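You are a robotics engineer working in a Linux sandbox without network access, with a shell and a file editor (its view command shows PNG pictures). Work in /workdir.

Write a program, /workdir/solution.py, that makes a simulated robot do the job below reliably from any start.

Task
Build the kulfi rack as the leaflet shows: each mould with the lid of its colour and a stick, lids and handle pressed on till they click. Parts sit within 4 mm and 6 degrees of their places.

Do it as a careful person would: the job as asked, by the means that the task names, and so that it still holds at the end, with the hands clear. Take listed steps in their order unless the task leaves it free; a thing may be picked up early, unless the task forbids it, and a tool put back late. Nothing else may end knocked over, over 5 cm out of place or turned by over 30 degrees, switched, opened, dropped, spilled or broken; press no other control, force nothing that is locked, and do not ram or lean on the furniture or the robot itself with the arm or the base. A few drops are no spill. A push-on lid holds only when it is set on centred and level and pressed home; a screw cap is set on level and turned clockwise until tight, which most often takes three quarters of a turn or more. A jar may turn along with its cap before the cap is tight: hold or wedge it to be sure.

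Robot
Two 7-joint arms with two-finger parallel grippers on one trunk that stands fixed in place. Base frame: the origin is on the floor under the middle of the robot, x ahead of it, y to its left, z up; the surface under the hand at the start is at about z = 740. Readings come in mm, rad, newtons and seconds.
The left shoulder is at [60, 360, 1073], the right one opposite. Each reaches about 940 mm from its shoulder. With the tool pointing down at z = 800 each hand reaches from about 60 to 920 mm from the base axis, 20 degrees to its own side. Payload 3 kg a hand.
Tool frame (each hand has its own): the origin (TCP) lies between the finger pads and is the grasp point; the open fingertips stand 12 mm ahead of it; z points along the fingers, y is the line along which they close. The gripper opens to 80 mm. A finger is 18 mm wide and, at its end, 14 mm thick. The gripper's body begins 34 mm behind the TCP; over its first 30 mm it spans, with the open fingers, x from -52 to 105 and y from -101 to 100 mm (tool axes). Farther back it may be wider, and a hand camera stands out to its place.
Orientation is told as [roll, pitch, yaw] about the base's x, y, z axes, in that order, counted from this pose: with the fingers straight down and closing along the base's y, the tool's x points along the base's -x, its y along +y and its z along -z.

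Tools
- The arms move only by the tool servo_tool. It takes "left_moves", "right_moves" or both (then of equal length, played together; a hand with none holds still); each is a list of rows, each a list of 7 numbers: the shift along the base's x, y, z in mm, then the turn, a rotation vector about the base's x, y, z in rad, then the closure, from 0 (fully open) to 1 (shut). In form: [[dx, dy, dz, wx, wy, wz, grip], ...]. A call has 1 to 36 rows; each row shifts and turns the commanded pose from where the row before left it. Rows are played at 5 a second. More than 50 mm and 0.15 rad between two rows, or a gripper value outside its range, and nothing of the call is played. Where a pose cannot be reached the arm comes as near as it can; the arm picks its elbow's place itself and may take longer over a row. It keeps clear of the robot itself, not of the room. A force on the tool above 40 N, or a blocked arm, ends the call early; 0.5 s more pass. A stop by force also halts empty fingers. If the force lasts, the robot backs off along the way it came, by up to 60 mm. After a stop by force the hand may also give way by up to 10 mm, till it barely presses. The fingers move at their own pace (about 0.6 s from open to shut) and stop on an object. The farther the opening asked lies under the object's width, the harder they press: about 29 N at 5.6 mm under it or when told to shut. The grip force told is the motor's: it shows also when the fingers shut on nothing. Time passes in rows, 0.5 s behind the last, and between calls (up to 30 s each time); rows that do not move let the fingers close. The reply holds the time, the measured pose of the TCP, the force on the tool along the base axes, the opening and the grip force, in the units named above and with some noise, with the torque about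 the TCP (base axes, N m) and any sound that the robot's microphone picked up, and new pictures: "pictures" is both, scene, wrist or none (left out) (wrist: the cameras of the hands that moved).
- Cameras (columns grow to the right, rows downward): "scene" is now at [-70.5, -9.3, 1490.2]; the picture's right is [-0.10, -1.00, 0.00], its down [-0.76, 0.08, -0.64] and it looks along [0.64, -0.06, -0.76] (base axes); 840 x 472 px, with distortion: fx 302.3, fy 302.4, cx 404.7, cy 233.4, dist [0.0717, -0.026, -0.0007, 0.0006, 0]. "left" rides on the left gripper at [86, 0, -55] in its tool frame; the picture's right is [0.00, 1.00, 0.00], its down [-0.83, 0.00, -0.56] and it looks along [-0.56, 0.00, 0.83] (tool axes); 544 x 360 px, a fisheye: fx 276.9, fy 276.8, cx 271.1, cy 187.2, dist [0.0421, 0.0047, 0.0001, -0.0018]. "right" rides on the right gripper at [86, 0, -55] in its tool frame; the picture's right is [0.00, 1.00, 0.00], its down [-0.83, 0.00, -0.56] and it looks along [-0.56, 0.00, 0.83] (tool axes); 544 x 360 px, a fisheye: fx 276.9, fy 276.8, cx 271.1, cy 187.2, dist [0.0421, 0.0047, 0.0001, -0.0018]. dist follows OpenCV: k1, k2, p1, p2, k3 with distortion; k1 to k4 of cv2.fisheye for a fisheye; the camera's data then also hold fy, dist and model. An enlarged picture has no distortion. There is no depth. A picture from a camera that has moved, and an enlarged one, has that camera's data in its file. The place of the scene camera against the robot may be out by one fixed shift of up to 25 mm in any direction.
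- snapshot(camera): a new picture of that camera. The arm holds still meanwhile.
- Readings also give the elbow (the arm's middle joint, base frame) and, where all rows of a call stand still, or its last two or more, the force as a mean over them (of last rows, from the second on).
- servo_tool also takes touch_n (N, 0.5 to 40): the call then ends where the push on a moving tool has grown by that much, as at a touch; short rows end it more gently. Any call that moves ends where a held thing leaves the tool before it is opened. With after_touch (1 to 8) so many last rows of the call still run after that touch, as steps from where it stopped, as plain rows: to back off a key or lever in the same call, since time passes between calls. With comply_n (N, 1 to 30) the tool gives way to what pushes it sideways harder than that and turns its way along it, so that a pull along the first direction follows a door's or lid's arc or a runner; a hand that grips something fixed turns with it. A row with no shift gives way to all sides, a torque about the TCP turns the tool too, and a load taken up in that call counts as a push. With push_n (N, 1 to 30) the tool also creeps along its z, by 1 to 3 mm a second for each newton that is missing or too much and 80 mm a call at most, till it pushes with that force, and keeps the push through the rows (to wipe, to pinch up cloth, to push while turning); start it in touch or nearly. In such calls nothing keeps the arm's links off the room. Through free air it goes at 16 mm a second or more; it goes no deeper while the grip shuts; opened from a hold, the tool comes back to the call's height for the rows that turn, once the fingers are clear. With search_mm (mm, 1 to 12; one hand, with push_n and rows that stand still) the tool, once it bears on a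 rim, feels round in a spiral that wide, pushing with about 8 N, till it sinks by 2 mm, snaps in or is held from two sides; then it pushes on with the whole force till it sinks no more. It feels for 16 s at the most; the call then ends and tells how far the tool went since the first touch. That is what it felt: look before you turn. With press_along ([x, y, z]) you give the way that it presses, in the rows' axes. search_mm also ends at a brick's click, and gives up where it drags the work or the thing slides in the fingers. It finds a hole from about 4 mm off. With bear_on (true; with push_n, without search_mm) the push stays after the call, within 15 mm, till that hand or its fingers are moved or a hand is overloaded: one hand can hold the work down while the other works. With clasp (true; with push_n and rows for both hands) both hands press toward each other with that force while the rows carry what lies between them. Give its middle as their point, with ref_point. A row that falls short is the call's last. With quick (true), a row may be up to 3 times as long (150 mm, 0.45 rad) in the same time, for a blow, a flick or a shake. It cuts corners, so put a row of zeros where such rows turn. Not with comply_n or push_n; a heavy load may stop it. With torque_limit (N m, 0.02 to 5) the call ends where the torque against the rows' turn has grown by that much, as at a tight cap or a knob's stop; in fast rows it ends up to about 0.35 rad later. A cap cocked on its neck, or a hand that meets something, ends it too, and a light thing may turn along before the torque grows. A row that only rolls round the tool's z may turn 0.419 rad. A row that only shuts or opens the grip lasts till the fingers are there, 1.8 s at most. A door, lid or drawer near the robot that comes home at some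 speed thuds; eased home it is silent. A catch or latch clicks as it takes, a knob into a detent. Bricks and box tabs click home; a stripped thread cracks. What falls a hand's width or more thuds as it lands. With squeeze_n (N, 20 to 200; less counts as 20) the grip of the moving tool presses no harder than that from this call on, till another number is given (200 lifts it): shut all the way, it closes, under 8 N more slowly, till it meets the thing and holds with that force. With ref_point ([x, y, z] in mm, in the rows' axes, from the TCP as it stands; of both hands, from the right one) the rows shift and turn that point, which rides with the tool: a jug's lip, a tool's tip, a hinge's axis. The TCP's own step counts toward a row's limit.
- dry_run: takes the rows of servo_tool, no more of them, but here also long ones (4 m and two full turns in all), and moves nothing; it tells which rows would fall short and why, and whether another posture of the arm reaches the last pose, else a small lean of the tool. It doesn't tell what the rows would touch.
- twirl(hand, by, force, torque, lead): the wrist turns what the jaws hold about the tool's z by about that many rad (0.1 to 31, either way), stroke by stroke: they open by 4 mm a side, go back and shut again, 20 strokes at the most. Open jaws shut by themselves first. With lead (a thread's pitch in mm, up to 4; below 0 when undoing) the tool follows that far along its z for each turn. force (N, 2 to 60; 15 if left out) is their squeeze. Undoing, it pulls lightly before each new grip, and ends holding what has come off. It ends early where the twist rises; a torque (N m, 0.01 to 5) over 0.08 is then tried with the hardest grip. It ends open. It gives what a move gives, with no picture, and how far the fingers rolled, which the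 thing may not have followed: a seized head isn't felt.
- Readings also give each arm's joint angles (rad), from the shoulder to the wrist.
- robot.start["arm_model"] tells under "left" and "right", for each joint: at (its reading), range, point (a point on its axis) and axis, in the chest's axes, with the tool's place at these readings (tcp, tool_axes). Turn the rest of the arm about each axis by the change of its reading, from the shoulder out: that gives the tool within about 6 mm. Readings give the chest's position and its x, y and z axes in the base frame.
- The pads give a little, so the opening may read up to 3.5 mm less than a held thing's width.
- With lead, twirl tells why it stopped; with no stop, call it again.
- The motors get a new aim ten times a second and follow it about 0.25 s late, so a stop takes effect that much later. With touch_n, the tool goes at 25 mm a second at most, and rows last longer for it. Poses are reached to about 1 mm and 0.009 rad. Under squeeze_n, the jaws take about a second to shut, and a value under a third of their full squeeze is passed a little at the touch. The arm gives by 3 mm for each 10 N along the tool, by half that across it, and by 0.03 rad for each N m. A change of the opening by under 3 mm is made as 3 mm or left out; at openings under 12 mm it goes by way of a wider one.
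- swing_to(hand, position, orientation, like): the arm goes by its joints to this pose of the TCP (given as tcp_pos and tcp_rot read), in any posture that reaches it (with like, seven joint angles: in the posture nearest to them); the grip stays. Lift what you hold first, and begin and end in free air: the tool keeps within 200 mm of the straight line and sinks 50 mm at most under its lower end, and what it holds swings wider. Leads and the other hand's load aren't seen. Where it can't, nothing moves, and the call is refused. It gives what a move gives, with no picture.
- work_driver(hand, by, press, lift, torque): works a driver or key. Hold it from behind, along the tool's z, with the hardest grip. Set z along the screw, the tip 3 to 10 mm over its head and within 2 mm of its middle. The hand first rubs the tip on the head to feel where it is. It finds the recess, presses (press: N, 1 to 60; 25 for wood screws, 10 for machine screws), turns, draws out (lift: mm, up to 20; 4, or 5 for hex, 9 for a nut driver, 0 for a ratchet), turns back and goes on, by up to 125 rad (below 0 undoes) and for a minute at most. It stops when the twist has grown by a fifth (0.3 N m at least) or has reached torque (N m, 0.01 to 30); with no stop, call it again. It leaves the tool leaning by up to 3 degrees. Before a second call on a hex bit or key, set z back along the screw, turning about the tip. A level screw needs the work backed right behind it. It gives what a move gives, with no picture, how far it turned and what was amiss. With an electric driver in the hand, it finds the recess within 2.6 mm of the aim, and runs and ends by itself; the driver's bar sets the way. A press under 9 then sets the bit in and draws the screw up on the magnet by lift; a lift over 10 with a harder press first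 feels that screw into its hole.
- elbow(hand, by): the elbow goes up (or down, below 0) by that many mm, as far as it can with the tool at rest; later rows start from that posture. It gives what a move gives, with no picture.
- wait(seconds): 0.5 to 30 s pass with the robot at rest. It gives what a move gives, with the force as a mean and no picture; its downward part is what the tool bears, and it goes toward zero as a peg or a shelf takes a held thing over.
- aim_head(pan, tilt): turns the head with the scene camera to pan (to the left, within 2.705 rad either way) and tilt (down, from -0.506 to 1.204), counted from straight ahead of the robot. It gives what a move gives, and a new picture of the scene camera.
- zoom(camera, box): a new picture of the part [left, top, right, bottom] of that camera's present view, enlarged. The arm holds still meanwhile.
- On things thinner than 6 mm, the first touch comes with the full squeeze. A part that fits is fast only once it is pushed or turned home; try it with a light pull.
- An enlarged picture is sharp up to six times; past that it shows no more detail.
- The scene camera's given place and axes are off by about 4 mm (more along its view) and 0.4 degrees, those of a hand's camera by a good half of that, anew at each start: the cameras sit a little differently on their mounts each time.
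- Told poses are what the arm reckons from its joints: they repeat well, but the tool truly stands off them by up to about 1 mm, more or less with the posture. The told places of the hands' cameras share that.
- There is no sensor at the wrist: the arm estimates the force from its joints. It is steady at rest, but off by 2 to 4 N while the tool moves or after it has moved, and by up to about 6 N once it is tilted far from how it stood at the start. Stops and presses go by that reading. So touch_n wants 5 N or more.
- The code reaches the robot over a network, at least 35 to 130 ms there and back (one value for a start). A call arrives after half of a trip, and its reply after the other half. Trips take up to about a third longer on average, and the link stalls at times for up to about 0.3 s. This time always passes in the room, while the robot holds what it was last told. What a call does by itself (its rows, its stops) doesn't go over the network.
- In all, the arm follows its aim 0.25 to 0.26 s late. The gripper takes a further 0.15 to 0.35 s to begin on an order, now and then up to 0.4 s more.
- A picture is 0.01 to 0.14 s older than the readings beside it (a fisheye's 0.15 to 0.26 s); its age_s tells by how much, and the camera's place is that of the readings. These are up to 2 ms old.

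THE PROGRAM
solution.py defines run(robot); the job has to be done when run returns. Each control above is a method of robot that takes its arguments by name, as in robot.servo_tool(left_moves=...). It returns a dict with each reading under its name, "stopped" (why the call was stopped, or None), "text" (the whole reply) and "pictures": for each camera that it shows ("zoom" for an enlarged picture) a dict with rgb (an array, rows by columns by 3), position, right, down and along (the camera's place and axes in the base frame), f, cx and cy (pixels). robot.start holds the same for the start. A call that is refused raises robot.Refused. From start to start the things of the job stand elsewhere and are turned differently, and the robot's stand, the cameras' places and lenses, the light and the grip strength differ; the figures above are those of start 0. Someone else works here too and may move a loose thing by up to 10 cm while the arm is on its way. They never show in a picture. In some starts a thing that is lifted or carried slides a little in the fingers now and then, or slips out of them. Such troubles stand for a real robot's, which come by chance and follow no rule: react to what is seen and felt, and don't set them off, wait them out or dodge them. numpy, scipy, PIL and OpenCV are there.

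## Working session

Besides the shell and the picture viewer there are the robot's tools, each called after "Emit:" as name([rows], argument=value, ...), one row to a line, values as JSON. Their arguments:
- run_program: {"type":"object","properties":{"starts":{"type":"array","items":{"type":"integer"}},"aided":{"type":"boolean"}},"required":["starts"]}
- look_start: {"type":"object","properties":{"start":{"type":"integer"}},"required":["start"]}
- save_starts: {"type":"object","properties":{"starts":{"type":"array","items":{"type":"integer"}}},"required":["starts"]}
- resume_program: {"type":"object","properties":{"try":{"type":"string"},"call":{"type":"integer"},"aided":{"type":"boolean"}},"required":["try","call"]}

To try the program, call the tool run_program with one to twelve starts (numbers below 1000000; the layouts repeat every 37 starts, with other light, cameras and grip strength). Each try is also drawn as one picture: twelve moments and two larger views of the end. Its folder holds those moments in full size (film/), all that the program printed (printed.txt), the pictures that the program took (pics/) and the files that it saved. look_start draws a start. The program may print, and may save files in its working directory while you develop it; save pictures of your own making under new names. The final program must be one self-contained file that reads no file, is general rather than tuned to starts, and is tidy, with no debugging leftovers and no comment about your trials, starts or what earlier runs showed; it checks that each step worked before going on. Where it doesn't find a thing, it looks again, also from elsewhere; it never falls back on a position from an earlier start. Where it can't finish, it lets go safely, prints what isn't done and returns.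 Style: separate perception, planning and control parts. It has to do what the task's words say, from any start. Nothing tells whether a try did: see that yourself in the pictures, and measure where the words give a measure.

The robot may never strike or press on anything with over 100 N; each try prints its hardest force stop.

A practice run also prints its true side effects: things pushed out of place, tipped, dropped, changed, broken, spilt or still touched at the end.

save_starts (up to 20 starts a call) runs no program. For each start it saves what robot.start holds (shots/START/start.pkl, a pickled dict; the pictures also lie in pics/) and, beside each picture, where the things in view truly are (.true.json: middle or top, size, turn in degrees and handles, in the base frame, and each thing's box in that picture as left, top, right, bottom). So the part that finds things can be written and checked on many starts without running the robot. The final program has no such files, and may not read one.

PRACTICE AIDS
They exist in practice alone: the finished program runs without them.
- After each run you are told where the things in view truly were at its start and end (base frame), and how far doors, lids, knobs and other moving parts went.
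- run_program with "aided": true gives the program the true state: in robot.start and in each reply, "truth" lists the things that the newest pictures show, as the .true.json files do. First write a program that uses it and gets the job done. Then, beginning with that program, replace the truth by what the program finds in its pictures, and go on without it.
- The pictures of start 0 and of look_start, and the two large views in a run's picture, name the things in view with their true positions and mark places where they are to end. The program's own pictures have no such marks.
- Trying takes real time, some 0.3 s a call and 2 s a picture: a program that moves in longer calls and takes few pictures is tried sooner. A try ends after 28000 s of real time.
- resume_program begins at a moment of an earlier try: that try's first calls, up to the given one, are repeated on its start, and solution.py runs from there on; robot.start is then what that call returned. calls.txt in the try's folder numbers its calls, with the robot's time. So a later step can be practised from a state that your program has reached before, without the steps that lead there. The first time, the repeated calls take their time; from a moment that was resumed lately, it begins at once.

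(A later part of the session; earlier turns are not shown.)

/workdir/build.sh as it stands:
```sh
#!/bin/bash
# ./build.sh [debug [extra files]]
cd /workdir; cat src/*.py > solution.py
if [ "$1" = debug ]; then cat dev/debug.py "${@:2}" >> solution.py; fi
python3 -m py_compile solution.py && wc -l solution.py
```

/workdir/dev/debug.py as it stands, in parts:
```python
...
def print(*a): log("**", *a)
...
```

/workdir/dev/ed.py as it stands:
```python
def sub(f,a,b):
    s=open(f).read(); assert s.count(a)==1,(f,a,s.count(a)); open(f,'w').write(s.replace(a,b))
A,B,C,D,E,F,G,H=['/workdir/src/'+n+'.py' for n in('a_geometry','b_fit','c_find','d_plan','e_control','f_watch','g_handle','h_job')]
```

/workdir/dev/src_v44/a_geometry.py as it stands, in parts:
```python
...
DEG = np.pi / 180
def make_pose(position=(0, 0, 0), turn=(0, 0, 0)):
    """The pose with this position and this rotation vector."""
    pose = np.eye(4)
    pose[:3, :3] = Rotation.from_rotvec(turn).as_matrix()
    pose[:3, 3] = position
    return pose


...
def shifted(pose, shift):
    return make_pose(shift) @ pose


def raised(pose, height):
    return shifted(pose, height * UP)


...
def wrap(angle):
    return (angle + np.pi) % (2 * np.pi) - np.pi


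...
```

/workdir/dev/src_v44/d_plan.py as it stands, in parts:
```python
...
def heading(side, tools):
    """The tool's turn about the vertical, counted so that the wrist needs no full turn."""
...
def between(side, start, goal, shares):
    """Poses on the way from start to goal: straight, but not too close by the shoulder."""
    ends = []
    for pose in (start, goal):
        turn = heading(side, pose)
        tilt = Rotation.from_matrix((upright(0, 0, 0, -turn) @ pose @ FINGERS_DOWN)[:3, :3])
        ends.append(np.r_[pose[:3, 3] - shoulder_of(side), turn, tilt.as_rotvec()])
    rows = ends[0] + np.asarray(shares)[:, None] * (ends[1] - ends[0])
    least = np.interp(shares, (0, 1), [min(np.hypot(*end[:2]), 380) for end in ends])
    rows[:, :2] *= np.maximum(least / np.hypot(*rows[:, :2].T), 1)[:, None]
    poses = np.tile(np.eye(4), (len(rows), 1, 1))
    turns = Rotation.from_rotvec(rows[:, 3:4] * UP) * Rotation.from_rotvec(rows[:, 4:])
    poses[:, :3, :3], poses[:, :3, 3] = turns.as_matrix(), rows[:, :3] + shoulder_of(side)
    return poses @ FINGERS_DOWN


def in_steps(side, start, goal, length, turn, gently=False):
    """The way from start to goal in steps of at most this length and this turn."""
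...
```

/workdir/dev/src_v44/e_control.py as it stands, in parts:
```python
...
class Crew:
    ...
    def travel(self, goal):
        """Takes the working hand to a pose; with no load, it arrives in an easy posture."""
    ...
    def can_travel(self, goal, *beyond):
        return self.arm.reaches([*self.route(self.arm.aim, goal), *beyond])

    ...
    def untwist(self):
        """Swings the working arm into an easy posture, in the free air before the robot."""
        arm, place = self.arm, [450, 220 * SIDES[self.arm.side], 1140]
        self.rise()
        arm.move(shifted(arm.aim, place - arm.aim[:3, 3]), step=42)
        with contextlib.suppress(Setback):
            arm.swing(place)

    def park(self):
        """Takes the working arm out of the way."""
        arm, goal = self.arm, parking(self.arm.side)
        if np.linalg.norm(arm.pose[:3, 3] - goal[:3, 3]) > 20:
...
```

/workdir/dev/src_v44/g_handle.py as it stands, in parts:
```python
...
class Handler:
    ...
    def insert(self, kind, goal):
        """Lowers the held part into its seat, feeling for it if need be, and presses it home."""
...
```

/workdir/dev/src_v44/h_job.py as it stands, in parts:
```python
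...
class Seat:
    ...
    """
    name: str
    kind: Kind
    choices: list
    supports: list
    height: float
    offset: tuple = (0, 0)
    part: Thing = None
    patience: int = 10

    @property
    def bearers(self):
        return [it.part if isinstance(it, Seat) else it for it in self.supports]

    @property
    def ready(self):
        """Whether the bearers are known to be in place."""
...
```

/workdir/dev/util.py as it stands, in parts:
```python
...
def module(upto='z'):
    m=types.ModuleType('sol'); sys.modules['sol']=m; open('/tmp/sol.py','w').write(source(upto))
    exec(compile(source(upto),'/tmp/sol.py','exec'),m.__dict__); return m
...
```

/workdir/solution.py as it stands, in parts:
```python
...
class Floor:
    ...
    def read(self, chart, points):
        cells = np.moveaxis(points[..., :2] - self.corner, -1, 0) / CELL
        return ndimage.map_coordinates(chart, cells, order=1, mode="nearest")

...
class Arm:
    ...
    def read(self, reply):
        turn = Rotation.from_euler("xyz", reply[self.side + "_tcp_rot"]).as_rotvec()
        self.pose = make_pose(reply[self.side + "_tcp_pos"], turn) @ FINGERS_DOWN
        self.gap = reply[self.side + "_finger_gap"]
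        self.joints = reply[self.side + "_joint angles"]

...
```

```bash
cd /workdir/dev; cat > /tmp/e81.py <<'E'
from ed import *
sub(D,'''    """Poses on the way from start to goal: straight, but not too close by the shoulder."""
    ends = []
    for pose in (start, goal):
        turn = heading(side, pose)
''','''    """Poses on the way from start to goal: straight, but not too close by the shoulder.

    The tool may turn the long way round for the wrist's sake, unless it hardly turns at all.
    """
    turns, ends = [heading(side, start), heading(side, goal)], []
    if Rotation.from_matrix(start[:3, :3].T @ goal[:3, :3]).magnitude() < 10 * DEG:
        turns[1] = turns[0] + wrap(turns[1] - turns[0])
    for pose, turn in zip((start, goal), turns):
''')
sub(G,'''        with contextlib.suppress(Setback):
            taken_at = thing.pose @ np.linalg.inv(arm.first_hold)
            self.crew.travel(raised(taken_at, 150))
''','''        with contextlib.suppress(Setback):
            above = raised(thing.pose @ np.linalg.inv(arm.first_hold), 150)
            if not self.crew.can_travel(above):
                self.crew.untwist()
            self.crew.travel(above)
''')
sub(H,'patience: int = 10','patience: int = 14')
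E
PYTHONPATH=. python3 /tmp/e81.py; sed -n '/^def between/,/^def in_steps/p' ../src/d_plan.py; awk '$1>=447 && $1<=480' ../runs/045_start0/log.txt | grep -v "find post\|guess" | cut -c1-200 | head -12
cat > /tmp/t71.py <<'E'
import sys,re,pickle; sys.path.insert(0,'/workdir/dev')
from util import *
from scipy.spatial.transform import Rotation as R
# how often did earlier logged runs wind a full turn between calls?
S=module()
P=lambda p,r: S.make_pose(p,R.from_euler('xyz',np.radians(r)).as_rotvec())@S.FINGERS_DOWN
a=P([464.5,5.1,1184.6],[-86.1,8.9,113.2]); b=S.shifted(a,np.array([450,-220,1140])-a[:3,3])
print(np.degrees([S.heading('right',a),S.heading('right',b)]), len(S.in_steps('right',a,b,42,42/320,True)))
E
python3 /tmp/t71.py; grep -c "short by" ../runs/04[35]*/log.txt; grep -B1 -A3 "untwist" ../runs/045_start{12,28}/log.txt | grep -A3 untwist | grep " r 36\| l 36" | head
```

```text
def between(side, start, goal, shares):
    """Poses on the way from start to goal: straight, but not too close by the shoulder.

    The tool may turn the long way round for the wrist's sake, unless it hardly turns at all.
    """
    turns, ends = [heading(side, start), heading(side, goal)], []
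    if Rotation.from_matrix(start[:3, :3].T @ goal[:3, :3]).magnitude() < 10 * DEG:
        turns[1] = turns[0] + wrap(turns[1] - turns[0])
    for pose, turn in zip((start, goal), turns):
        tilt = Rotation.from_matrix((upright(0, 0, 0, -turn) @ pose @ FINGERS_DOWN)[:3, :3])
        ends.append(np.r_[pose[:3, 3] - shoulder_of(side), turn, tilt.as_rotvec()])
    rows = ends[0] + np.asarray(shares)[:, None] * (ends[1] - ends[0])
    least = np.interp(shares, (0, 1), [min(np.hypot(*end[:2]), 380) for end in ends])
    rows[:, :2] *= np.maximum(least / np.hypot(*rows[:, :2].T), 1)[:, None]
    poses = np.tile(np.eye(4), (len(rows), 1, 1))
    turns = Rotation.from_rotvec(rows[:, 3:4] * UP) * Rotation.from_rotvec(rows[:, 4:])
    poses[:, :3, :3], poses[:, :3, 3] = turns.as_matrix(), rows[:, :3] + shoulder_of(side)
    return poses @ FINGERS_DOWN


def in_steps(side, start, goal, length, turn, gently=False):
  447    #185 wait hardest press of base, trunk or arm so far: 42 N
  447 ** untwist right [ 105.9  -71.3  -87.5  126.2 -163.3  -32.7  -21.7]
  449    #186 r 2  [ 455.8 -160.6 1130. ] [-82.1  16.7 176.5] F [-0.8  1.4  0.2] gap 80.0 hardest press of base, trunk or arm so far: 42 N
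  450    #187 r 4  [ 455.8 -160.6 1130. ] [-82.1  16.7 176.5] F [-0.8  1.4  0.2] gap 80.0 right hand out of reach, approached as far as the arm can: row 1 (row 1: joint 5, 6 at its end (1 is at the sh
  455    #188 swing_to hardest press of base, trunk or arm so far: 42 N
  459    #190 r 16  [ 441.3 -198.   974.8] [ 0.  -0.2 59.7] F [0.  1.  0.2] gap 80.0 hardest press of base, trunk or arm so far: 42 N
  470    #193 r 29  [ 402.1 -140.   975.1] [  0.1   0.  179.8] F [-0.3  0.2  0. ] gap 80.0 hardest press of base, trunk or arm so far: 42 N
  470  fit153 inspect post q0.28 d [-5.7 16.   0. ] lean 90.0 dyaw -6.1 ERR [-448.4 -110.7  -35.1] tilt 0
  475    #196 r 16  [ 460.7 -315.   974.7] [  0.   -0.2 120.3] F [ 0.1  2.3 -1.8] gap 80.0 hardest press of base, trunk or arm so far: 42 N
  475  fit154 inspect post q0.17 d [  5.5 -17.1  -0. ] lean 0.0 dyaw -0.0 ERR [-283.1 -284.8   -2. ] tilt 0
  477    #199 r 8  [ 481.4 -197.   975.2] [  0.1  -0.1 120.2] F [ 0.8 -1.7  0.6] gap 80.0 hardest press of base, trunk or arm so far: 42 N
[ 121.52 -238.48] 9
../runs/043_start0/log.txt:1
../runs/043_start17/log.txt:10
../runs/043_start19/log.txt:3
../runs/043_start2/log.txt:1
../runs/043_start24/log.txt:6
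../runs/043_start33/log.txt:4
../runs/043_start4/log.txt:5
../runs/043_start9/log.txt:0
../runs/045_start0/log.txt:9
../runs/045_start12/log.txt:4
../runs/045_start17/log.txt:2
../runs/045_start2/log.txt:2
../runs/045_start24/log.txt:1
../runs/045_start28/log.txt:0
../runs/045_start33/log.txt:4
../runs/045_start4/log.txt:0
../runs/045_start12/log.txt-  571    #250 r 36  [ 460.  -101.4 1160.4] [ 1.6 83.9 46.6] F [-3.1 -4.5 -3.2] gap 16.8
../runs/045_start12/log.txt-  579    #251 r 36  [ 450.2 -218.7 1140.8] [   0.1   84.  -147.4] F [ 0.3  0.7 -0.3] gap 16.5
../runs/045_start12/log.txt-  714    #297 r 36  [ 459.5 -101.  1159.4] [-1.  83.8 44. ] F [-2.9 -3.6 -0.8] gap 16.8
../runs/045_start12/log.txt-  722    #298 r 36  [ 450.3 -218.3 1140.6] [  -1.2   83.9 -148.6] F [ 0.5  0.6 -0.4] gap 16.8
../runs/045_start12/log.txt-  875    #345 r 36  [ 428.9 -118.6 1163.6] [-3.6 84.2 41.4] F [-2.8 -3.1 -1.1] gap 31.7
../runs/045_start12/log.txt-  882    #346 r 36  [ 449.5 -219.3 1140.3] [  -2.7   84.2 -150.3] F [ 0.   0.8 -0.1] gap 31.7
```

```bash
cd /workdir/dev; cat > /tmp/e82.py <<'E'
from ed import *
sub(D,'''    turns, ends = [heading(side, start), heading(side, goal)], []''','''    headings, ends = [heading(side, start), heading(side, goal)], []''')
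sub(D,'''        turns[1] = turns[0] + wrap(turns[1] - turns[0])
    for pose, turn in zip((start, goal), turns):''','''        headings[1] = headings[0] + wrap(headings[1] - headings[0])
    for pose, turn in zip((start, goal), headings):''')
E
PYTHONPATH=. python3 /tmp/e82.py; cd ..; ./build.sh; awk 'length>100' solution.py; cp -r src dev/src_v46; cp solution.py dev/solution_v46.py
python3 - <<'E'
import ast,re
s=open('/workdir/solution.py').read(); t=ast.parse(s)
names=[n.name for n in ast.walk(t) if isinstance(n,(ast.FunctionDef,ast.ClassDef))]+[x.id for n in t.body if isinstance(n,ast.Assign) for y in n.targets for x in ast.walk(y) if isinstance(x,ast.Name)]
print('unused:',[n for n in set(names) if len(re.findall(r'\b'+n+r'\b',s))<2])
print([l for l in s.splitlines() if re.search(r'truth|open\(|pickle|debug|practice|trial',l)])
E
head -40 solution.py
```

```text
2910 solution.py
unused: []
[]
"""Builds the kulfi rack: posts, deck, moulds, lids, sticks and handle, in the leaflet's order.

The file has these parts: geometry (shapes of the parts and of the hand), perception (finding and
measuring parts in pictures), planning (choosing arm, grip and way), control (moving the arms),
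keeping track of the things (where to look, and when), handling parts, and the job itself.
Lengths are in mm and angles in rad; poses are 4 x 4 matrices.
"""
import contextlib
import copy
import functools
import heapq
import itertools
from collections import Counter
from dataclasses import dataclass, replace

import cv2
import numpy as np
from scipy import ndimage
from scipy.optimize import least_squares
from scipy.spatial import ConvexHull, cKDTree
from scipy.spatial.transform import Rotation

# ======================================================================================
# Geometry
# ======================================================================================

TABLE = 740.0
UP = np.array([0.0, 0.0, 1.0])
DEG = np.pi / 180


def make_pose(position=(0, 0, 0), turn=(0, 0, 0)):
    """The pose with this position and this rotation vector."""
    pose = np.eye(4)
    pose[:3, :3] = Rotation.from_rotvec(turn).as_matrix()
    pose[:3, 3] = position
    return pose


def upright(x, y, z, yaw=0.0):
```

Emit:
run_program(starts=[161,162,163,164,165,166,167,168,169,170,171,172])

```text
start 161: the program ran to its end; ended at 892 s after 447 calls; force stops 0; side effects: none; picture: runs/046_start161/film.png
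truly, at the start (base frame, mm): kulfi rack base middle [529.0, -21.0, 753.0], turned -95.0 degrees; rack post middle [568.0, -228.0, 782.0], turned -93.0 degrees; rack post middle [564.0, -300.0, 782.0], turned -93.0 degrees; holed deck middle [354.0, -59.0, 762.0], turned -88.0 degrees; orange kulfi mould middle [472.0, 176.0, 782.0], turned -135.0 degrees; bamboo stick middle [609.0, -212.0, 810.0], turned -93.0 degrees; green kulfi mould middle [409.0, 250.0, 782.0], turned -80.0 degrees; bamboo stick middle [607.0, -248.0, 810.0], turned -93.0 degrees; pink kulfi mould middle [566.0, 298.0, 782.0], turned 7.0 degrees; bamboo stick middle [605.0, -284.0, 810.0], turned -93.0 degrees; purple kulfi mould middle [382.0, 161.0, 782.0], turned -72.0 degrees; bamboo stick middle [604.0, -320.0, 810.0], turned -93.0 degrees; orange mould lid middle [448.0, -303.0, 749.0], turned -93.0 degrees; green mould lid middle [351.0, -283.0, 749.0], turned 176.0 degrees; pink mould lid middle [762.0, -226.0, 749.0], turned 56.0 degrees; purple mould lid middle [486.0, -213.0, 749.0], turned -87.0 degrees
truly, at the end (base frame, mm): kulfi rack base middle [529.0, -21.0, 753.0], turned -95.0 degrees; rack post middle [518.0, -142.0, 784.0], turned 40.0 degrees; rack post middle [540.0, 101.0, 784.0], turned -35.0 degrees; holed deck middle [528.0, -21.0, 800.0], turned 85.0 degrees; orange kulfi mould middle [535.0, 59.0, 792.0], turned -135.0 degrees; bamboo stick middle [525.0, -48.0, 817.0], turned -89.0 degrees; green kulfi mould middle [530.0, 6.0, 792.0], turned -83.0 degrees; bamboo stick middle [531.0, 6.0, 817.0], turned -89.0 degrees; pink kulfi mould middle [525.0, -48.0, 792.0], turned -5.0 degrees; bamboo stick middle [520.0, -103.0, 817.0], turned -97.0 degrees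; purple kulfi mould middle [520.0, -102.0, 792.0], turned -82.0 degrees; bamboo stick middle [536.0, 59.0, 817.0], turned 158.0 degrees; orange mould lid middle [535.0, 59.0, 837.0], turned -89.0 degrees; green mould lid middle [530.0, 6.0, 837.0], turned -154.0 degrees; pink mould lid middle [525.0, -48.0, 837.0], turned 29.0 degrees; purple mould lid middle [520.0, -102.0, 837.0], turned -94.0 degrees
The rack is built.

start 162: the program ran to its end; ended at 917 s after 464 calls; force stops 0; side effects: none; picture: runs/046_start162/film.png
truly, at the start (base frame, mm): kulfi rack base middle [685.0, -23.0, 753.0], turned 35.0 degrees; rack post middle [524.0, -175.0, 782.0], turned -121.0 degrees; rack post middle [488.0, -237.0, 782.0], turned -121.0 degrees; holed deck middle [535.0, 78.0, 762.0], turned -134.0 degrees; orange kulfi mould middle [906.0, 155.0, 782.0], turned -156.0 degrees; bamboo stick middle [568.0, -180.0, 810.0], turned -121.0 degrees; green kulfi mould middle [741.0, 239.0, 782.0], turned 129.0 degrees; bamboo stick middle [549.0, -211.0, 810.0], turned -121.0 degrees; pink kulfi mould middle [814.0, 180.0, 782.0], turned 11.0 degrees; bamboo stick middle [531.0, -242.0, 810.0], turned -121.0 degrees; purple kulfi mould middle [664.0, 210.0, 782.0], turned 31.0 degrees; bamboo stick middle [513.0, -273.0, 810.0], turned -121.0 degrees; orange mould lid middle [320.0, -131.0, 749.0], turned -147.0 degrees; green mould lid middle [377.0, -57.0, 749.0], turned 79.0 degrees; pink mould lid middle [383.0, -189.0, 749.0], turned -124.0 degrees; purple mould lid middle [446.0, -147.0, 749.0], turned -135.0 degrees
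truly, at the end (base frame, mm): kulfi rack base middle [685.0, -23.0, 753.0], turned 35.0 degrees; rack post middle [785.0, 48.0, 784.0], turned -122.0 degrees; rack post middle [586.0, -93.0, 784.0], turned 97.0 degrees; holed deck middle [685.0, -23.0, 800.0], turned 35.0 degrees; orange kulfi mould middle [752.0, 23.0, 792.0], turned -145.0 degrees; bamboo stick middle [664.0, -40.0, 817.0], turned -115.0 degrees; green kulfi mould middle [706.0, -8.0, 792.0], turned 162.0 degrees; bamboo stick middle [752.0, 24.0, 817.0], turned -116.0 degrees; pink kulfi mould middle [663.0, -39.0, 792.0], turned 36.0 degrees; bamboo stick middle [619.0, -71.0, 817.0], turned -123.0 degrees; purple kulfi mould middle [618.0, -71.0, 792.0], turned -9.0 degrees; orange mould lid middle [752.0, 23.0, 837.0], turned -165.0 degrees; green mould lid middle [706.0, -8.0, 837.0], turned 92.0 degrees; pink mould lid middle [663.0, -39.0, 837.0], turned -125.0 degrees; purple mould lid middle [618.0, -71.0, 837.0], turned -136.0 degrees; bow handle middle [685.0, -23.0, 859.0], turned -145.0 degrees
green lid: the green lid is not where it was
orange stick: the stick slipped out of the fingers
handle: the handle does not go in
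The rack is built.

start 163: the program ran to its end; ended at 802 s after 419 calls; force stops 0; side effects: none; picture: runs/046_start163/film.png
truly, at the start (base frame, mm): kulfi rack base middle [643.0, -28.0, 753.0], turned -135.0 degrees; rack post middle [519.0, -198.0, 782.0], turned -129.0 degrees; rack post middle [473.0, -254.0, 782.0], turned -129.0 degrees; holed deck middle [535.0, 80.0, 762.0], turned -135.0 degrees; orange kulfi mould middle [791.0, 89.0, 782.0], turned 70.0 degrees; bamboo stick middle [561.0, -210.0, 810.0], turned -129.0 degrees; green kulfi mould middle [750.0, 216.0, 782.0], turned 91.0 degrees; bamboo stick middle [538.0, -238.0, 810.0], turned -129.0 degrees; pink kulfi mould middle [890.0, 182.0, 782.0], turned -101.0 degrees; bamboo stick middle [516.0, -266.0, 810.0], turned -129.0 degrees; purple kulfi mould middle [657.0, 211.0, 782.0], turned -43.0 degrees; bamboo stick middle [493.0, -293.0, 810.0], turned -129.0 degrees; orange mould lid middle [362.0, -122.0, 749.0], turned -76.0 degrees; green mould lid middle [388.0, -37.0, 749.0], turned 45.0 degrees; pink mould lid middle [550.0, -353.0, 749.0], turned -88.0 degrees; purple mould lid middle [475.0, -127.0, 749.0], turned -173.0 degrees
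truly, at the end (base frame, mm): kulfi rack base middle [643.0, -28.0, 753.0], turned -135.0 degrees; rack post middle [730.0, 58.0, 784.0], turned -6.0 degrees; rack post middle [557.0, -114.0, 784.0], turned -127.0 degrees; holed deck middle [644.0, -28.0, 800.0], turned 45.0 degrees; orange kulfi mould middle [701.0, 29.0, 792.0], turned 65.0 degrees; bamboo stick middle [623.0, -47.0, 817.0], turned -122.0 degrees; green kulfi mould middle [663.0, -10.0, 792.0], turned 61.0 degrees; bamboo stick middle [701.0, 29.0, 817.0], turned -134.0 degrees; pink kulfi mould middle [623.0, -47.0, 792.0], turned -30.0 degrees; bamboo stick middle [664.0, -10.0, 817.0], turned -121.0 degrees; purple kulfi mould middle [585.0, -85.0, 792.0], turned -82.0 degrees; bamboo stick middle [584.0, -85.0, 817.0], turned -128.0 degrees; orange mould lid middle [701.0, 29.0, 837.0], turned -75.0 degrees; green mould lid middle [663.0, -10.0, 837.0], turned 50.0 degrees; pink mould lid middle [623.0, -47.0, 837.0], turned -125.0 degrees; purple mould lid middle [585.0, -85.0, 837.0], turned -174.0 degrees
The rack is built.

start 164: the program ran to its end; ended at 768 s after 406 calls; force stops 0; side effects: none; picture: runs/046_start164/film.png
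truly, at the start (base frame, mm): kulfi rack base middle [575.0, 28.0, 753.0], turned -91.0 degrees; rack post middle [701.0, -165.0, 782.0], turned -102.0 degrees; rack post middle [685.0, -235.0, 782.0], turned -102.0 degrees; holed deck middle [434.0, 44.0, 762.0], turned -85.0 degrees; orange kulfi mould middle [660.0, 95.0, 782.0], turned 11.0 degrees; bamboo stick middle [743.0, -156.0, 810.0], turned -102.0 degrees; green kulfi mould middle [500.0, 246.0, 782.0], turned 41.0 degrees; bamboo stick middle [736.0, -191.0, 810.0], turned -102.0 degrees; pink kulfi mould middle [565.0, 350.0, 782.0], turned 96.0 degrees; bamboo stick middle [728.0, -226.0, 810.0], turned -102.0 degrees; purple kulfi mould middle [638.0, 271.0, 782.0], turned 104.0 degrees; bamboo stick middle [721.0, -262.0, 810.0], turned -102.0 degrees; orange mould lid middle [421.0, -274.0, 749.0], turned -87.0 degrees; green mould lid middle [431.0, -197.0, 749.0], turned 21.0 degrees; pink mould lid middle [600.0, -173.0, 749.0], turned -102.0 degrees; purple mould lid middle [524.0, -166.0, 749.0], turned -81.0 degrees
truly, at the end (base frame, mm): kulfi rack base middle [575.0, 28.0, 753.0], turned -91.0 degrees; rack post middle [574.0, -94.0, 784.0], turned -14.0 degrees; holed deck middle [575.0, 28.0, 800.0], turned 90.0 degrees; orange kulfi mould middle [575.0, 109.0, 792.0], turned 5.0 degrees; bamboo stick middle [575.0, 2.0, 817.0], turned -106.0 degrees; green kulfi mould middle [574.0, 54.0, 792.0], turned -40.0 degrees; bamboo stick middle [574.0, -52.0, 817.0], turned -94.0 degrees; pink kulfi mould middle [575.0, 2.0, 792.0], turned 120.0 degrees; bamboo stick middle [575.0, 54.0, 817.0], turned -101.0 degrees; purple kulfi mould middle [574.0, -52.0, 792.0], turned 106.0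 degrees; bamboo stick middle [575.0, 109.0, 817.0], turned -100.0 degrees; orange mould lid middle [575.0, 109.0, 837.0], turned -63.0 degrees; green mould lid middle [574.0, 54.0, 837.0], turned 22.0 degrees; pink mould lid middle [575.0, 2.0, 837.0], turned -109.0 degrees; purple mould lid middle [574.0, -52.0, 837.0], turned -79.0 degrees; bow handle middle [575.0, 28.0, 859.0], turned -90.0 degrees
The rack is built.

start 165: the program ran to its end; ended at 808 s after 415 calls; force stops 0; side effects: none; picture: runs/046_start165/film.png
truly, at the start (base frame, mm): kulfi rack base middle [649.0, 6.0, 753.0], turned -132.0 degrees; rack post middle [515.0, -196.0, 782.0], turned -138.0 degrees; rack post middle [462.0, -244.0, 782.0], turned -138.0 degrees; holed deck middle [532.0, 96.0, 762.0], turned -137.0 degrees; orange kulfi mould middle [823.0, 148.0, 782.0], turned 132.0 degrees; bamboo stick middle [555.0, -214.0, 810.0], turned -138.0 degrees; green kulfi mould middle [755.0, 227.0, 782.0], turned -21.0 degrees; bamboo stick middle [529.0, -238.0, 810.0], turned -138.0 degrees; pink kulfi mould middle [817.0, 265.0, 782.0], turned 159.0 degrees; bamboo stick middle [502.0, -262.0, 810.0], turned -138.0 degrees; purple kulfi mould middle [696.0, 275.0, 782.0], turned 71.0 degrees; bamboo stick middle [475.0, -286.0, 810.0], turned -138.0 degrees; orange mould lid middle [639.0, -305.0, 749.0], turned 64.0 degrees; green mould lid middle [363.0, -96.0, 749.0], turned -138.0 degrees; pink mould lid middle [412.0, -189.0, 749.0], turned -137.0 degrees; purple mould lid middle [470.0, -126.0, 749.0], turned -104.0 degrees
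truly, at the end (base frame, mm): kulfi rack base middle [649.0, 6.0, 753.0], turned -132.0 degrees; rack post middle [567.0, -85.0, 784.0], turned 57.0 degrees; rack post middle [731.0, 97.0, 784.0], turned -5.0 degrees; holed deck middle [650.0, 6.0, 800.0], turned 48.0 degrees; orange kulfi mould middle [705.0, 66.0, 792.0], turned 132.0 degrees; bamboo stick middle [632.0, -15.0, 817.0], turned -141.0 degrees; green kulfi mould middle [667.0, 26.0, 792.0], turned -19.0 degrees; bamboo stick middle [597.0, -55.0, 817.0], turned -138.0 degrees; pink kulfi mould middle [632.0, -15.0, 792.0], turned -140.0 degrees; bamboo stick middle [705.0, 65.0, 817.0], turned -141.0 degrees; purple kulfi mould middle [596.0, -55.0, 792.0], turned 32.0 degrees; bamboo stick middle [668.0, 27.0, 817.0], turned -138.0 degrees; orange mould lid middle [705.0, 66.0, 837.0], turned 61.0 degrees; green mould lid middle [667.0, 26.0, 837.0], turned -144.0 degrees; pink mould lid middle [632.0, -15.0, 837.0], turned -142.0 degrees; purple mould lid middle [596.0, -55.0, 837.0], turned -102.0 degrees
The rack is built.

start 166: the program ran to its end; ended at 866 s after 422 calls; force stops 0; side effects: none; picture: runs/046_start166/film.png
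truly, at the start (base frame, mm): kulfi rack base middle [665.0, 32.0, 753.0], turned -135.0 degrees; rack post middle [577.0, -185.0, 782.0], turned -147.0 degrees; rack post middle [517.0, -224.0, 782.0], turned -147.0 degrees; holed deck middle [555.0, 127.0, 762.0], turned -135.0 degrees; orange kulfi mould middle [712.0, 270.0, 782.0], turned -20.0 degrees; bamboo stick middle [614.0, -208.0, 810.0], turned -147.0 degrees; green kulfi mould middle [829.0, 300.0, 782.0], turned 60.0 degrees; bamboo stick middle [584.0, -228.0, 810.0], turned -147.0 degrees; pink kulfi mould middle [868.0, 125.0, 782.0], turned -49.0 degrees; bamboo stick middle [554.0, -248.0, 810.0], turned -147.0 degrees; purple kulfi mould middle [855.0, 210.0, 782.0], turned -111.0 degrees; bamboo stick middle [524.0, -267.0, 810.0], turned -147.0 degrees; orange mould lid middle [338.0, -76.0, 749.0], turned 86.0 degrees; green mould lid middle [521.0, -117.0, 749.0], turned -107.0 degrees; pink mould lid middle [400.0, -144.0, 749.0], turned -33.0 degrees; purple mould lid middle [792.0, 31.0, 749.0], turned 151.0 degrees
truly, at the end (base frame, mm): kulfi rack base middle [665.0, 32.0, 753.0], turned -135.0 degrees; rack post middle [580.0, -55.0, 784.0], turned 54.0 degrees; rack post middle [750.0, 120.0, 784.0], turned -164.0 degrees; holed deck middle [665.0, 32.0, 800.0], turned 46.0 degrees; orange kulfi mould middle [722.0, 90.0, 792.0], turned -39.0 degrees; bamboo stick middle [647.0, 13.0, 817.0], turned -156.0 degrees; green kulfi mould middle [684.0, 51.0, 792.0], turned 116.0 degrees; bamboo stick middle [607.0, -27.0, 817.0], turned -152.0 degrees; pink kulfi mould middle [646.0, 13.0, 792.0], turned 56.0 degrees; bamboo stick middle [685.0, 52.0, 817.0], turned -144.0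 degrees; purple kulfi mould middle [607.0, -27.0, 792.0], turned -34.0 degrees; bamboo stick middle [722.0, 89.0, 817.0], turned -149.0 degrees; orange mould lid middle [722.0, 90.0, 837.0], turned 81.0 degrees; green mould lid middle [684.0, 51.0, 837.0], turned -107.0 degrees; pink mould lid middle [646.0, 13.0, 837.0], turned -38.0 degrees; purple mould lid middle [607.0, -27.0, 837.0], turned -174.0 degrees
The rack is built.

start 167: the program ran to its end; ended at 791 s after 413 calls; force stops 0; side effects: none; picture: runs/046_start167/film.png
truly, at the start (base frame, mm): kulfi rack base middle [691.0, -10.0, 753.0], turned -143.0 degrees; rack post middle [535.0, -153.0, 782.0], turned -140.0 degrees; rack post middle [480.0, -200.0, 782.0], turned -140.0 degrees; holed deck middle [566.0, 119.0, 762.0], turned -137.0 degrees; orange kulfi mould middle [869.0, 143.0, 782.0], turned -85.0 degrees; bamboo stick middle [574.0, -172.0, 810.0], turned -140.0 degrees; green kulfi mould middle [759.0, 197.0, 782.0], turned -148.0 degrees; bamboo stick middle [547.0, -195.0, 810.0], turned -140.0 degrees; pink kulfi mould middle [884.0, 240.0, 782.0], turned 116.0 degrees; bamboo stick middle [520.0, -219.0, 810.0], turned -140.0 degrees; purple kulfi mould middle [712.0, 258.0, 782.0], turned 52.0 degrees; bamboo stick middle [492.0, -242.0, 810.0], turned -140.0 degrees; orange mould lid middle [388.0, -99.0, 749.0], turned 35.0 degrees; green mould lid middle [437.0, -29.0, 749.0], turned -142.0 degrees; pink mould lid middle [430.0, -164.0, 749.0], turned -138.0 degrees; purple mould lid middle [470.0, -114.0, 749.0], turned -136.0 degrees
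truly, at the end (base frame, mm): kulfi rack base middle [692.0, -10.0, 753.0], turned -143.0 degrees; rack post middle [594.0, -84.0, 784.0], turned -128.0 degrees; rack post middle [789.0, 63.0, 784.0], turned -129.0 degrees; holed deck middle [692.0, -11.0, 800.0], turned 37.0 degrees; orange kulfi mould middle [757.0, 37.0, 792.0], turned -88.0 degrees; bamboo stick middle [626.0, -59.0, 817.0], turned -138.0 degrees; green kulfi mould middle [714.0, 5.0, 792.0], turned -163.0 degrees; bamboo stick middle [669.0, -28.0, 817.0], turned -138.0 degrees; pink kulfi mould middle [669.0, -27.0, 792.0], turned 123.0 degrees; bamboo stick middle [758.0, 37.0, 817.0], turned -141.0 degrees; purple kulfi mould middle [625.0, -59.0, 792.0], turned 3.0 degrees; orange mould lid middle [757.0, 37.0, 837.0], turned 39.0 degrees; green mould lid middle [714.0, 5.0, 837.0], turned -147.0 degrees; pink mould lid middle [669.0, -27.0, 837.0], turned -165.0 degrees; purple mould lid middle [625.0, -59.0, 837.0], turned -117.0 degrees; bow handle middle [692.0, -10.0, 859.0], turned -143.0 degrees
The rack is built.

start 168: the program ran to its end; ended at 781 s after 411 calls; force stops 0; side effects: none; picture: runs/046_start168/film.png
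truly, at the start (base frame, mm): kulfi rack base middle [489.0, 95.0, 753.0], turned -98.0 degrees; rack post middle [633.0, -146.0, 782.0], turned -90.0 degrees; rack post middle [632.0, -218.0, 782.0], turned -90.0 degrees; holed deck middle [298.0, 37.0, 762.0], turned -92.0 degrees; orange kulfi mould middle [373.0, 243.0, 782.0], turned -164.0 degrees; bamboo stick middle [673.0, -128.0, 810.0], turned -90.0 degrees; green kulfi mould middle [302.0, 262.0, 782.0], turned 80.0 degrees; bamboo stick middle [673.0, -164.0, 810.0], turned -90.0 degrees; pink kulfi mould middle [538.0, 366.0, 782.0], turned -168.0 degrees; bamboo stick middle [672.0, -200.0, 810.0], turned -90.0 degrees; purple kulfi mould middle [430.0, 328.0, 782.0], turned 96.0 degrees; bamboo stick middle [672.0, -236.0, 810.0], turned -90.0 degrees; orange mould lid middle [337.0, -243.0, 749.0], turned -87.0 degrees; green mould lid middle [303.0, -148.0, 749.0], turned -78.0 degrees; pink mould lid middle [450.0, -227.0, 749.0], turned -89.0 degrees; purple mould lid middle [510.0, -145.0, 749.0], turned 159.0 degrees
truly, at the end (base frame, mm): kulfi rack base middle [489.0, 95.0, 753.0], turned -98.0 degrees; rack post middle [472.0, -25.0, 784.0], turned -29.0 degrees; rack post middle [505.0, 217.0, 784.0], turned -14.0 degrees; holed deck middle [488.0, 96.0, 800.0], turned -98.0 degrees; orange kulfi mould middle [500.0, 176.0, 792.0], turned -168.0 degrees; bamboo stick middle [478.0, 16.0, 817.0], turned -92.0 degrees; green kulfi mould middle [492.0, 123.0, 792.0], turned 39.0 degrees; bamboo stick middle [485.0, 68.0, 817.0], turned -84.0 degrees; pink kulfi mould middle [485.0, 68.0, 792.0], turned 177.0 degrees; bamboo stick middle [491.0, 123.0, 817.0], turned -85.0 degrees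; purple kulfi mould middle [477.0, 16.0, 792.0], turned 42.0 degrees; bamboo stick middle [500.0, 175.0, 818.0], turned -84.0 degrees; orange mould lid middle [500.0, 176.0, 837.0], turned -84.0 degrees; green mould lid middle [492.0, 123.0, 837.0], turned -78.0 degrees; pink mould lid middle [485.0, 68.0, 837.0], turned -94.0 degrees; purple mould lid middle [477.0, 16.0, 837.0], turned 160.0 degrees
The rack is built.

start 169: the program ran to its end; ended at 917 s after 467 calls; force stops 0; side effects: none; picture: runs/046_start169/film.png
truly, at the start (base frame, mm): kulfi rack base middle [602.0, -123.0, 753.0], turned -143.0 degrees; rack post middle [551.0, -367.0, 782.0], turned -122.0 degrees; rack post middle [512.0, -427.0, 782.0], turned -122.0 degrees; holed deck middle [467.0, -39.0, 762.0], turned -132.0 degrees; orange kulfi mould middle [809.0, 3.0, 782.0], turned 167.0 degrees; bamboo stick middle [594.0, -373.0, 810.0], turned -122.0 degrees; green kulfi mould middle [683.0, 106.0, 782.0], turned 106.0 degrees; bamboo stick middle [575.0, -403.0, 810.0], turned -122.0 degrees; pink kulfi mould middle [707.0, 198.0, 782.0], turned 81.0 degrees; bamboo stick middle [556.0, -434.0, 810.0], turned -122.0 degrees; purple kulfi mould middle [720.0, 36.0, 782.0], turned -126.0 degrees; bamboo stick middle [537.0, -464.0, 810.0], turned -122.0 degrees; orange mould lid middle [291.0, -249.0, 749.0], turned -113.0 degrees; green mould lid middle [358.0, -207.0, 749.0], turned 142.0 degrees; pink mould lid middle [359.0, -310.0, 749.0], turned 166.0 degrees; purple mould lid middle [455.0, -259.0, 749.0], turned -134.0 degrees
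truly, at the end (base frame, mm): kulfi rack base middle [602.0, -123.0, 753.0], turned -143.0 degrees; rack post middle [700.0, -49.0, 784.0], turned -27.0 degrees; rack post middle [505.0, -196.0, 784.0], turned 7.0 degrees; holed deck middle [602.0, -123.0, 801.0], turned 37.0 degrees; orange kulfi mould middle [668.0, -74.0, 792.0], turned 166.0 degrees; bamboo stick middle [667.0, -74.0, 817.0], turned -122.0 degrees; green kulfi mould middle [624.0, -106.0, 792.0], turned 107.0 degrees; bamboo stick middle [624.0, -106.0, 817.0], turned -121.0 degrees; pink kulfi mould middle [580.0, -139.0, 792.0], turned -85.0 degrees; bamboo stick middle [536.0, -171.0, 817.0], turned -118.0 degrees; purple kulfi mould middle [537.0, -171.0, 792.0], turned -61.0 degrees; bamboo stick middle [580.0, -139.0, 817.0], turned -118.0 degrees; orange mould lid middle [668.0, -74.0, 837.0], turned -111.0 degrees; green mould lid middle [624.0, -106.0, 837.0], turned 139.0 degrees; pink mould lid middle [580.0, -139.0, 837.0], turned 164.0 degrees; purple mould lid middle [537.0, -171.0, 837.0], turned -153.0 degrees
pink mould: the pink mould slipped out of the fingers
The rack is built.

start 170: the program ran to its end; ended at 1070 s after 549 calls; force stops 0; side effects: none; picture: runs/046_start170/film.png
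truly, at the start (base frame, mm): kulfi rack base middle [646.0, -117.0, 753.0], turned -116.0 degrees; rack post middle [505.0, -293.0, 782.0], turned -141.0 degrees; rack post middle [449.0, -339.0, 782.0], turned -141.0 degrees; holed deck middle [500.0, -6.0, 762.0], turned -130.0 degrees; orange kulfi mould middle [699.0, 137.0, 782.0], turned -153.0 degrees; bamboo stick middle [544.0, -313.0, 810.0], turned -141.0 degrees; green kulfi mould middle [798.0, 156.0, 782.0], turned 115.0 degrees; bamboo stick middle [516.0, -336.0, 810.0], turned -141.0 degrees; pink kulfi mould middle [764.0, 51.0, 782.0], turned 101.0 degrees; bamboo stick middle [489.0, -358.0, 810.0], turned -141.0 degrees; purple kulfi mould middle [841.0, 69.0, 782.0], turned -49.0 degrees; bamboo stick middle [461.0, -381.0, 810.0], turned -141.0 degrees; orange mould lid middle [386.0, -200.0, 749.0], turned -175.0 degrees; green mould lid middle [372.0, -314.0, 749.0], turned 110.0 degrees; pink mould lid middle [600.0, -497.0, 749.0], turned -89.0 degrees; purple mould lid middle [297.0, -230.0, 749.0], turned 102.0 degrees
truly, at the end (base frame, mm): kulfi rack base middle [646.0, -117.0, 753.0], turned -116.0 degrees; rack post middle [700.0, -8.0, 784.0], turned 11.0 degrees; rack post middle [592.0, -227.0, 784.0], turned -123.0 degrees; holed deck middle [646.0, -118.0, 800.0], turned 63.0 degrees; orange kulfi mould middle [682.0, -46.0, 792.0], turned -105.0 degrees; bamboo stick middle [544.0, -313.0, 810.0], turned -141.0 degrees; green kulfi mould middle [865.0, 162.0, 765.0], turned 106.0 degrees; bamboo stick middle [516.0, -336.0, 810.0], turned -141.0 degrees; pink kulfi mould middle [633.0, -142.0, 792.0], turned 91.0 degrees; bamboo stick middle [488.0, -358.0, 810.0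], turned -141.0 degrees; purple kulfi mould middle [610.0, -191.0, 792.0], turned -112.0 degrees; bamboo stick middle [461.0, -381.0, 810.0], turned -141.0 degrees; orange mould lid middle [386.0, -200.0, 749.0], turned -175.0 degrees; green mould lid middle [372.0, -314.0, 749.0], turned 110.0 degrees; pink mould lid middle [600.0, -497.0, 749.0], turned -89.0 degrees; purple mould lid middle [297.0, -230.0, 749.0], turned 102.0 degrees
orange mould: the orange mould slipped out of the fingers
pink mould: the pink mould slipped out of the fingers
pink mould: the pink mould slipped out of the fingers
green mould: the fingers met something on the way to the green mould
green mould: the fingers met something on the way to the green mould
green mould: the fingers met something on the way to the green mould
green mould: the fingers met something on the way to the green mould
green mould: the fingers met something on the way to the green mould
green mould: the fingers met something on the way to the green mould
green mould: the fingers met something on the way to the green mould
green mould: the fingers met something on the way to the green mould
green mould: the fingers met something on the way to the green mould
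green mould: the fingers met something on the way to the green mould
green mould: the fingers met something on the way to the green mould
green mould: the fingers met something on the way to the green mould
green mould: the fingers met something on the way to the green mould
green mould: the fingers met something on the way to the green mould
Giving up: the next step can't be done
Not done: green mould, orange lid, green lid, pink lid, purple lid, orange stick, green stick, pink stick, purple stick, handle

start 171: the program ran to its end; ended at 1488 s after 668 calls; force stops 0; side effects: none; picture: runs/046_start171/film.png
truly, at the start (base frame, mm): kulfi rack base middle [505.0, 86.0, 753.0], turned -92.0 degrees; rack post middle [562.0, -119.0, 782.0], turned -91.0 degrees; rack post middle [561.0, -191.0, 782.0], turned -91.0 degrees; holed deck middle [378.0, 141.0, 762.0], turned -89.0 degrees; orange kulfi mould middle [590.0, 273.0, 782.0], turned 106.0 degrees; bamboo stick middle [602.0, -101.0, 810.0], turned -91.0 degrees; green kulfi mould middle [599.0, 170.0, 782.0], turned 136.0 degrees; bamboo stick middle [602.0, -137.0, 810.0], turned -91.0 degrees; pink kulfi mould middle [358.0, 325.0, 782.0], turned 117.0 degrees; bamboo stick middle [602.0, -173.0, 810.0], turned -91.0 degrees; purple kulfi mould middle [589.0, 342.0, 782.0], turned 53.0 degrees; bamboo stick middle [601.0, -209.0, 810.0], turned -91.0 degrees; orange mould lid middle [377.0, -69.0, 749.0], turned -42.0 degrees; green mould lid middle [760.0, -148.0, 749.0], turned -2.0 degrees; pink mould lid middle [423.0, -172.0, 749.0], turned 9.0 degrees; purple mould lid middle [334.0, -160.0, 749.0], turned 169.0 degrees
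truly, at the end (base frame, mm): kulfi rack base middle [505.0, 86.0, 753.0], turned -91.0 degrees; rack post middle [508.0, 208.0, 784.0], turned 110.0 degrees; holed deck middle [504.0, 86.0, 800.0], turned 88.0 degrees; orange kulfi mould middle [506.0, 168.0, 792.0], turned 128.0 degrees; bamboo stick middle [506.0, 169.0, 817.0], turned -83.0 degrees; green kulfi mould middle [505.0, 113.0, 792.0], turned 130.0 degrees; bamboo stick middle [502.0, 4.0, 817.0], turned -102.0 degrees; pink kulfi mould middle [504.0, 58.0, 792.0], turned -129.0 degrees; bamboo stick middle [505.0, 58.0, 817.0], turned -88.0 degrees; purple kulfi mould middle [502.0, 5.0, 792.0], turned 46.0 degrees; bamboo stick middle [506.0, 113.0, 817.0], turned -85.0 degrees; orange mould lid middle [506.0, 168.0, 837.0], turned -93.0 degrees; green mould lid middle [505.0, 113.0, 837.0], turned -154.0 degrees; pink mould lid middle [504.0, 58.0, 837.0], turned 4.0 degrees; purple mould lid middle [502.0, 5.0, 837.0], turned -178.0 degrees; bow handle middle [505.0, 86.0, 859.0], turned -92.0 degrees
deck: the deck slipped out of the fingers
green mould: the green mould slipped out of the fingers
pink mould: the pink mould slipped out of the fingers
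green lid: the green lid slipped out of the fingers
green stick: the stick slipped out of the fingers
The rack is built.

start 172: the program ran to its end; ended at 775 s after 411 calls; force stops 0; side effects: none; picture: runs/046_start172/film.png
truly, at the start (base frame, mm): kulfi rack base middle [645.0, -87.0, 753.0], turned -135.0 degrees; rack post middle [520.0, -268.0, 782.0], turned -138.0 degrees; rack post middle [467.0, -317.0, 782.0], turned -138.0 degrees; holed deck middle [529.0, 8.0, 762.0], turned -128.0 degrees; orange kulfi mould middle [644.0, 159.0, 782.0], turned -28.0 degrees; bamboo stick middle [560.0, -286.0, 810.0], turned -138.0 degrees; green kulfi mould middle [799.0, 60.0, 782.0], turned 106.0 degrees; bamboo stick middle [533.0, -310.0, 810.0], turned -138.0 degrees; pink kulfi mould middle [743.0, 127.0, 782.0], turned -176.0 degrees; bamboo stick middle [507.0, -334.0, 810.0], turned -138.0 degrees; purple kulfi mould middle [730.0, 219.0, 782.0], turned -80.0 degrees; bamboo stick middle [480.0, -358.0, 810.0], turned -138.0 degrees; orange mould lid middle [429.0, -213.0, 749.0], turned -13.0 degrees; green mould lid middle [352.0, -149.0, 749.0], turned 104.0 degrees; pink mould lid middle [382.0, -285.0, 749.0], turned -31.0 degrees; purple mould lid middle [595.0, -345.0, 749.0], turned 146.0 degrees
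truly, at the end (base frame, mm): kulfi rack base middle [646.0, -87.0, 753.0], turned -135.0 degrees; rack post middle [732.0, -1.0, 784.0], turned -23.0 degrees; rack post middle [559.0, -174.0, 784.0], turned -127.0 degrees; holed deck middle [645.0, -88.0, 800.0], turned 45.0 degrees; orange kulfi mould middle [702.0, -30.0, 792.0], turned -57.0 degrees; bamboo stick middle [627.0, -107.0, 817.0], turned -127.0 degrees; green kulfi mould middle [664.0, -69.0, 792.0], turned 115.0 degrees; bamboo stick middle [663.0, -70.0, 817.0], turned -133.0 degrees; pink kulfi mould middle [626.0, -107.0, 792.0], turned -177.0 degrees; bamboo stick middle [703.0, -30.0, 817.0], turned -127.0 degrees; purple kulfi mould middle [588.0, -145.0, 792.0], turned -105.0 degrees; bamboo stick middle [588.0, -146.0, 817.0], turned -135.0 degrees; orange mould lid middle [703.0, -30.0, 837.0], turned -16.0 degrees; green mould lid middle [664.0, -69.0, 837.0], turned 105.0 degrees; pink mould lid middle [626.0, -107.0, 837.0], turned -22.0 degrees; purple mould lid middle [588.0, -145.0, 837.0], turned 171.0 degrees
The rack is built.
```

```bash
cd /workdir; cmp solution.py dev/solution_v46.py && echo same; ls runs/046_start170 | head; ls runs/046_start170/pics/*.png | wc -l; ls runs/046_start170/pics/*.png | tail -12; cat mont.py; for s in 161 162 163 164 165 166 167 168 169 171 172; do ls runs/046_start$s/pics/*.png | tail -1; done
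```

```text
same
calls.txt
film
film.png
pics
printed.txt
solution.py
128
runs/046_start170/pics/548_zoom.png
runs/046_start170/pics/556_left.png
runs/046_start170/pics/559_zoom.png
runs/046_start170/pics/562_zoom.png
runs/046_start170/pics/565_zoom.png
runs/046_start170/pics/573_left.png
runs/046_start170/pics/576_zoom.png
runs/046_start170/pics/579_zoom.png
runs/046_start170/pics/583_zoom.png
runs/046_start170/pics/591_left.png
runs/046_start170/pics/594_zoom.png
runs/046_start170/pics/597_zoom.png
import sys,cv2,numpy as np
def mont(files,out,cols=2,scale=1.0,label=True):
    ims=[cv2.imread(f) if isinstance(f,str) else f for f in files]
    ims=[cv2.resize(i,None,fx=scale,fy=scale,interpolation=cv2.INTER_AREA if scale<1 else cv2.INTER_CUBIC) if scale!=1 else i.copy() for i in ims]
    h=max(i.shape[0] for i in ims); w=max(i.shape[1] for i in ims)
    rows=(len(ims)+cols-1)//cols
    M=np.zeros((rows*h,cols*w,3),np.uint8)
    for k,i in enumerate(ims):
        if label and isinstance(files[k],str): cv2.putText(i,files[k].split('/')[-1][:-4],(3,14),0,0.45,(0,255,255),1)
        M[k//cols*h:k//cols*h+i.shape[0],k%cols*w:k%cols*w+i.shape[1]]=i
    cv2.imwrite(out,M)
if __name__=='__main__':
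    mont(sys.argv[4:],sys.argv[1],int(sys.argv[2]),float(sys.argv[3]))
runs/046_start161/pics/489_zoom.png
runs/046_start162/pics/509_zoom.png
runs/046_start163/pics/460_zoom.png
runs/046_start164/pics/446_zoom.png
runs/046_start165/pics/457_zoom.png
runs/046_start166/pics/465_zoom.png
runs/046_start167/pics/456_zoom.png
runs/046_start168/pics/454_zoom.png
runs/046_start169/pics/510_zoom.png
runs/046_start171/pics/722_zoom.png
runs/046_start172/pics/452_zoom.png
```

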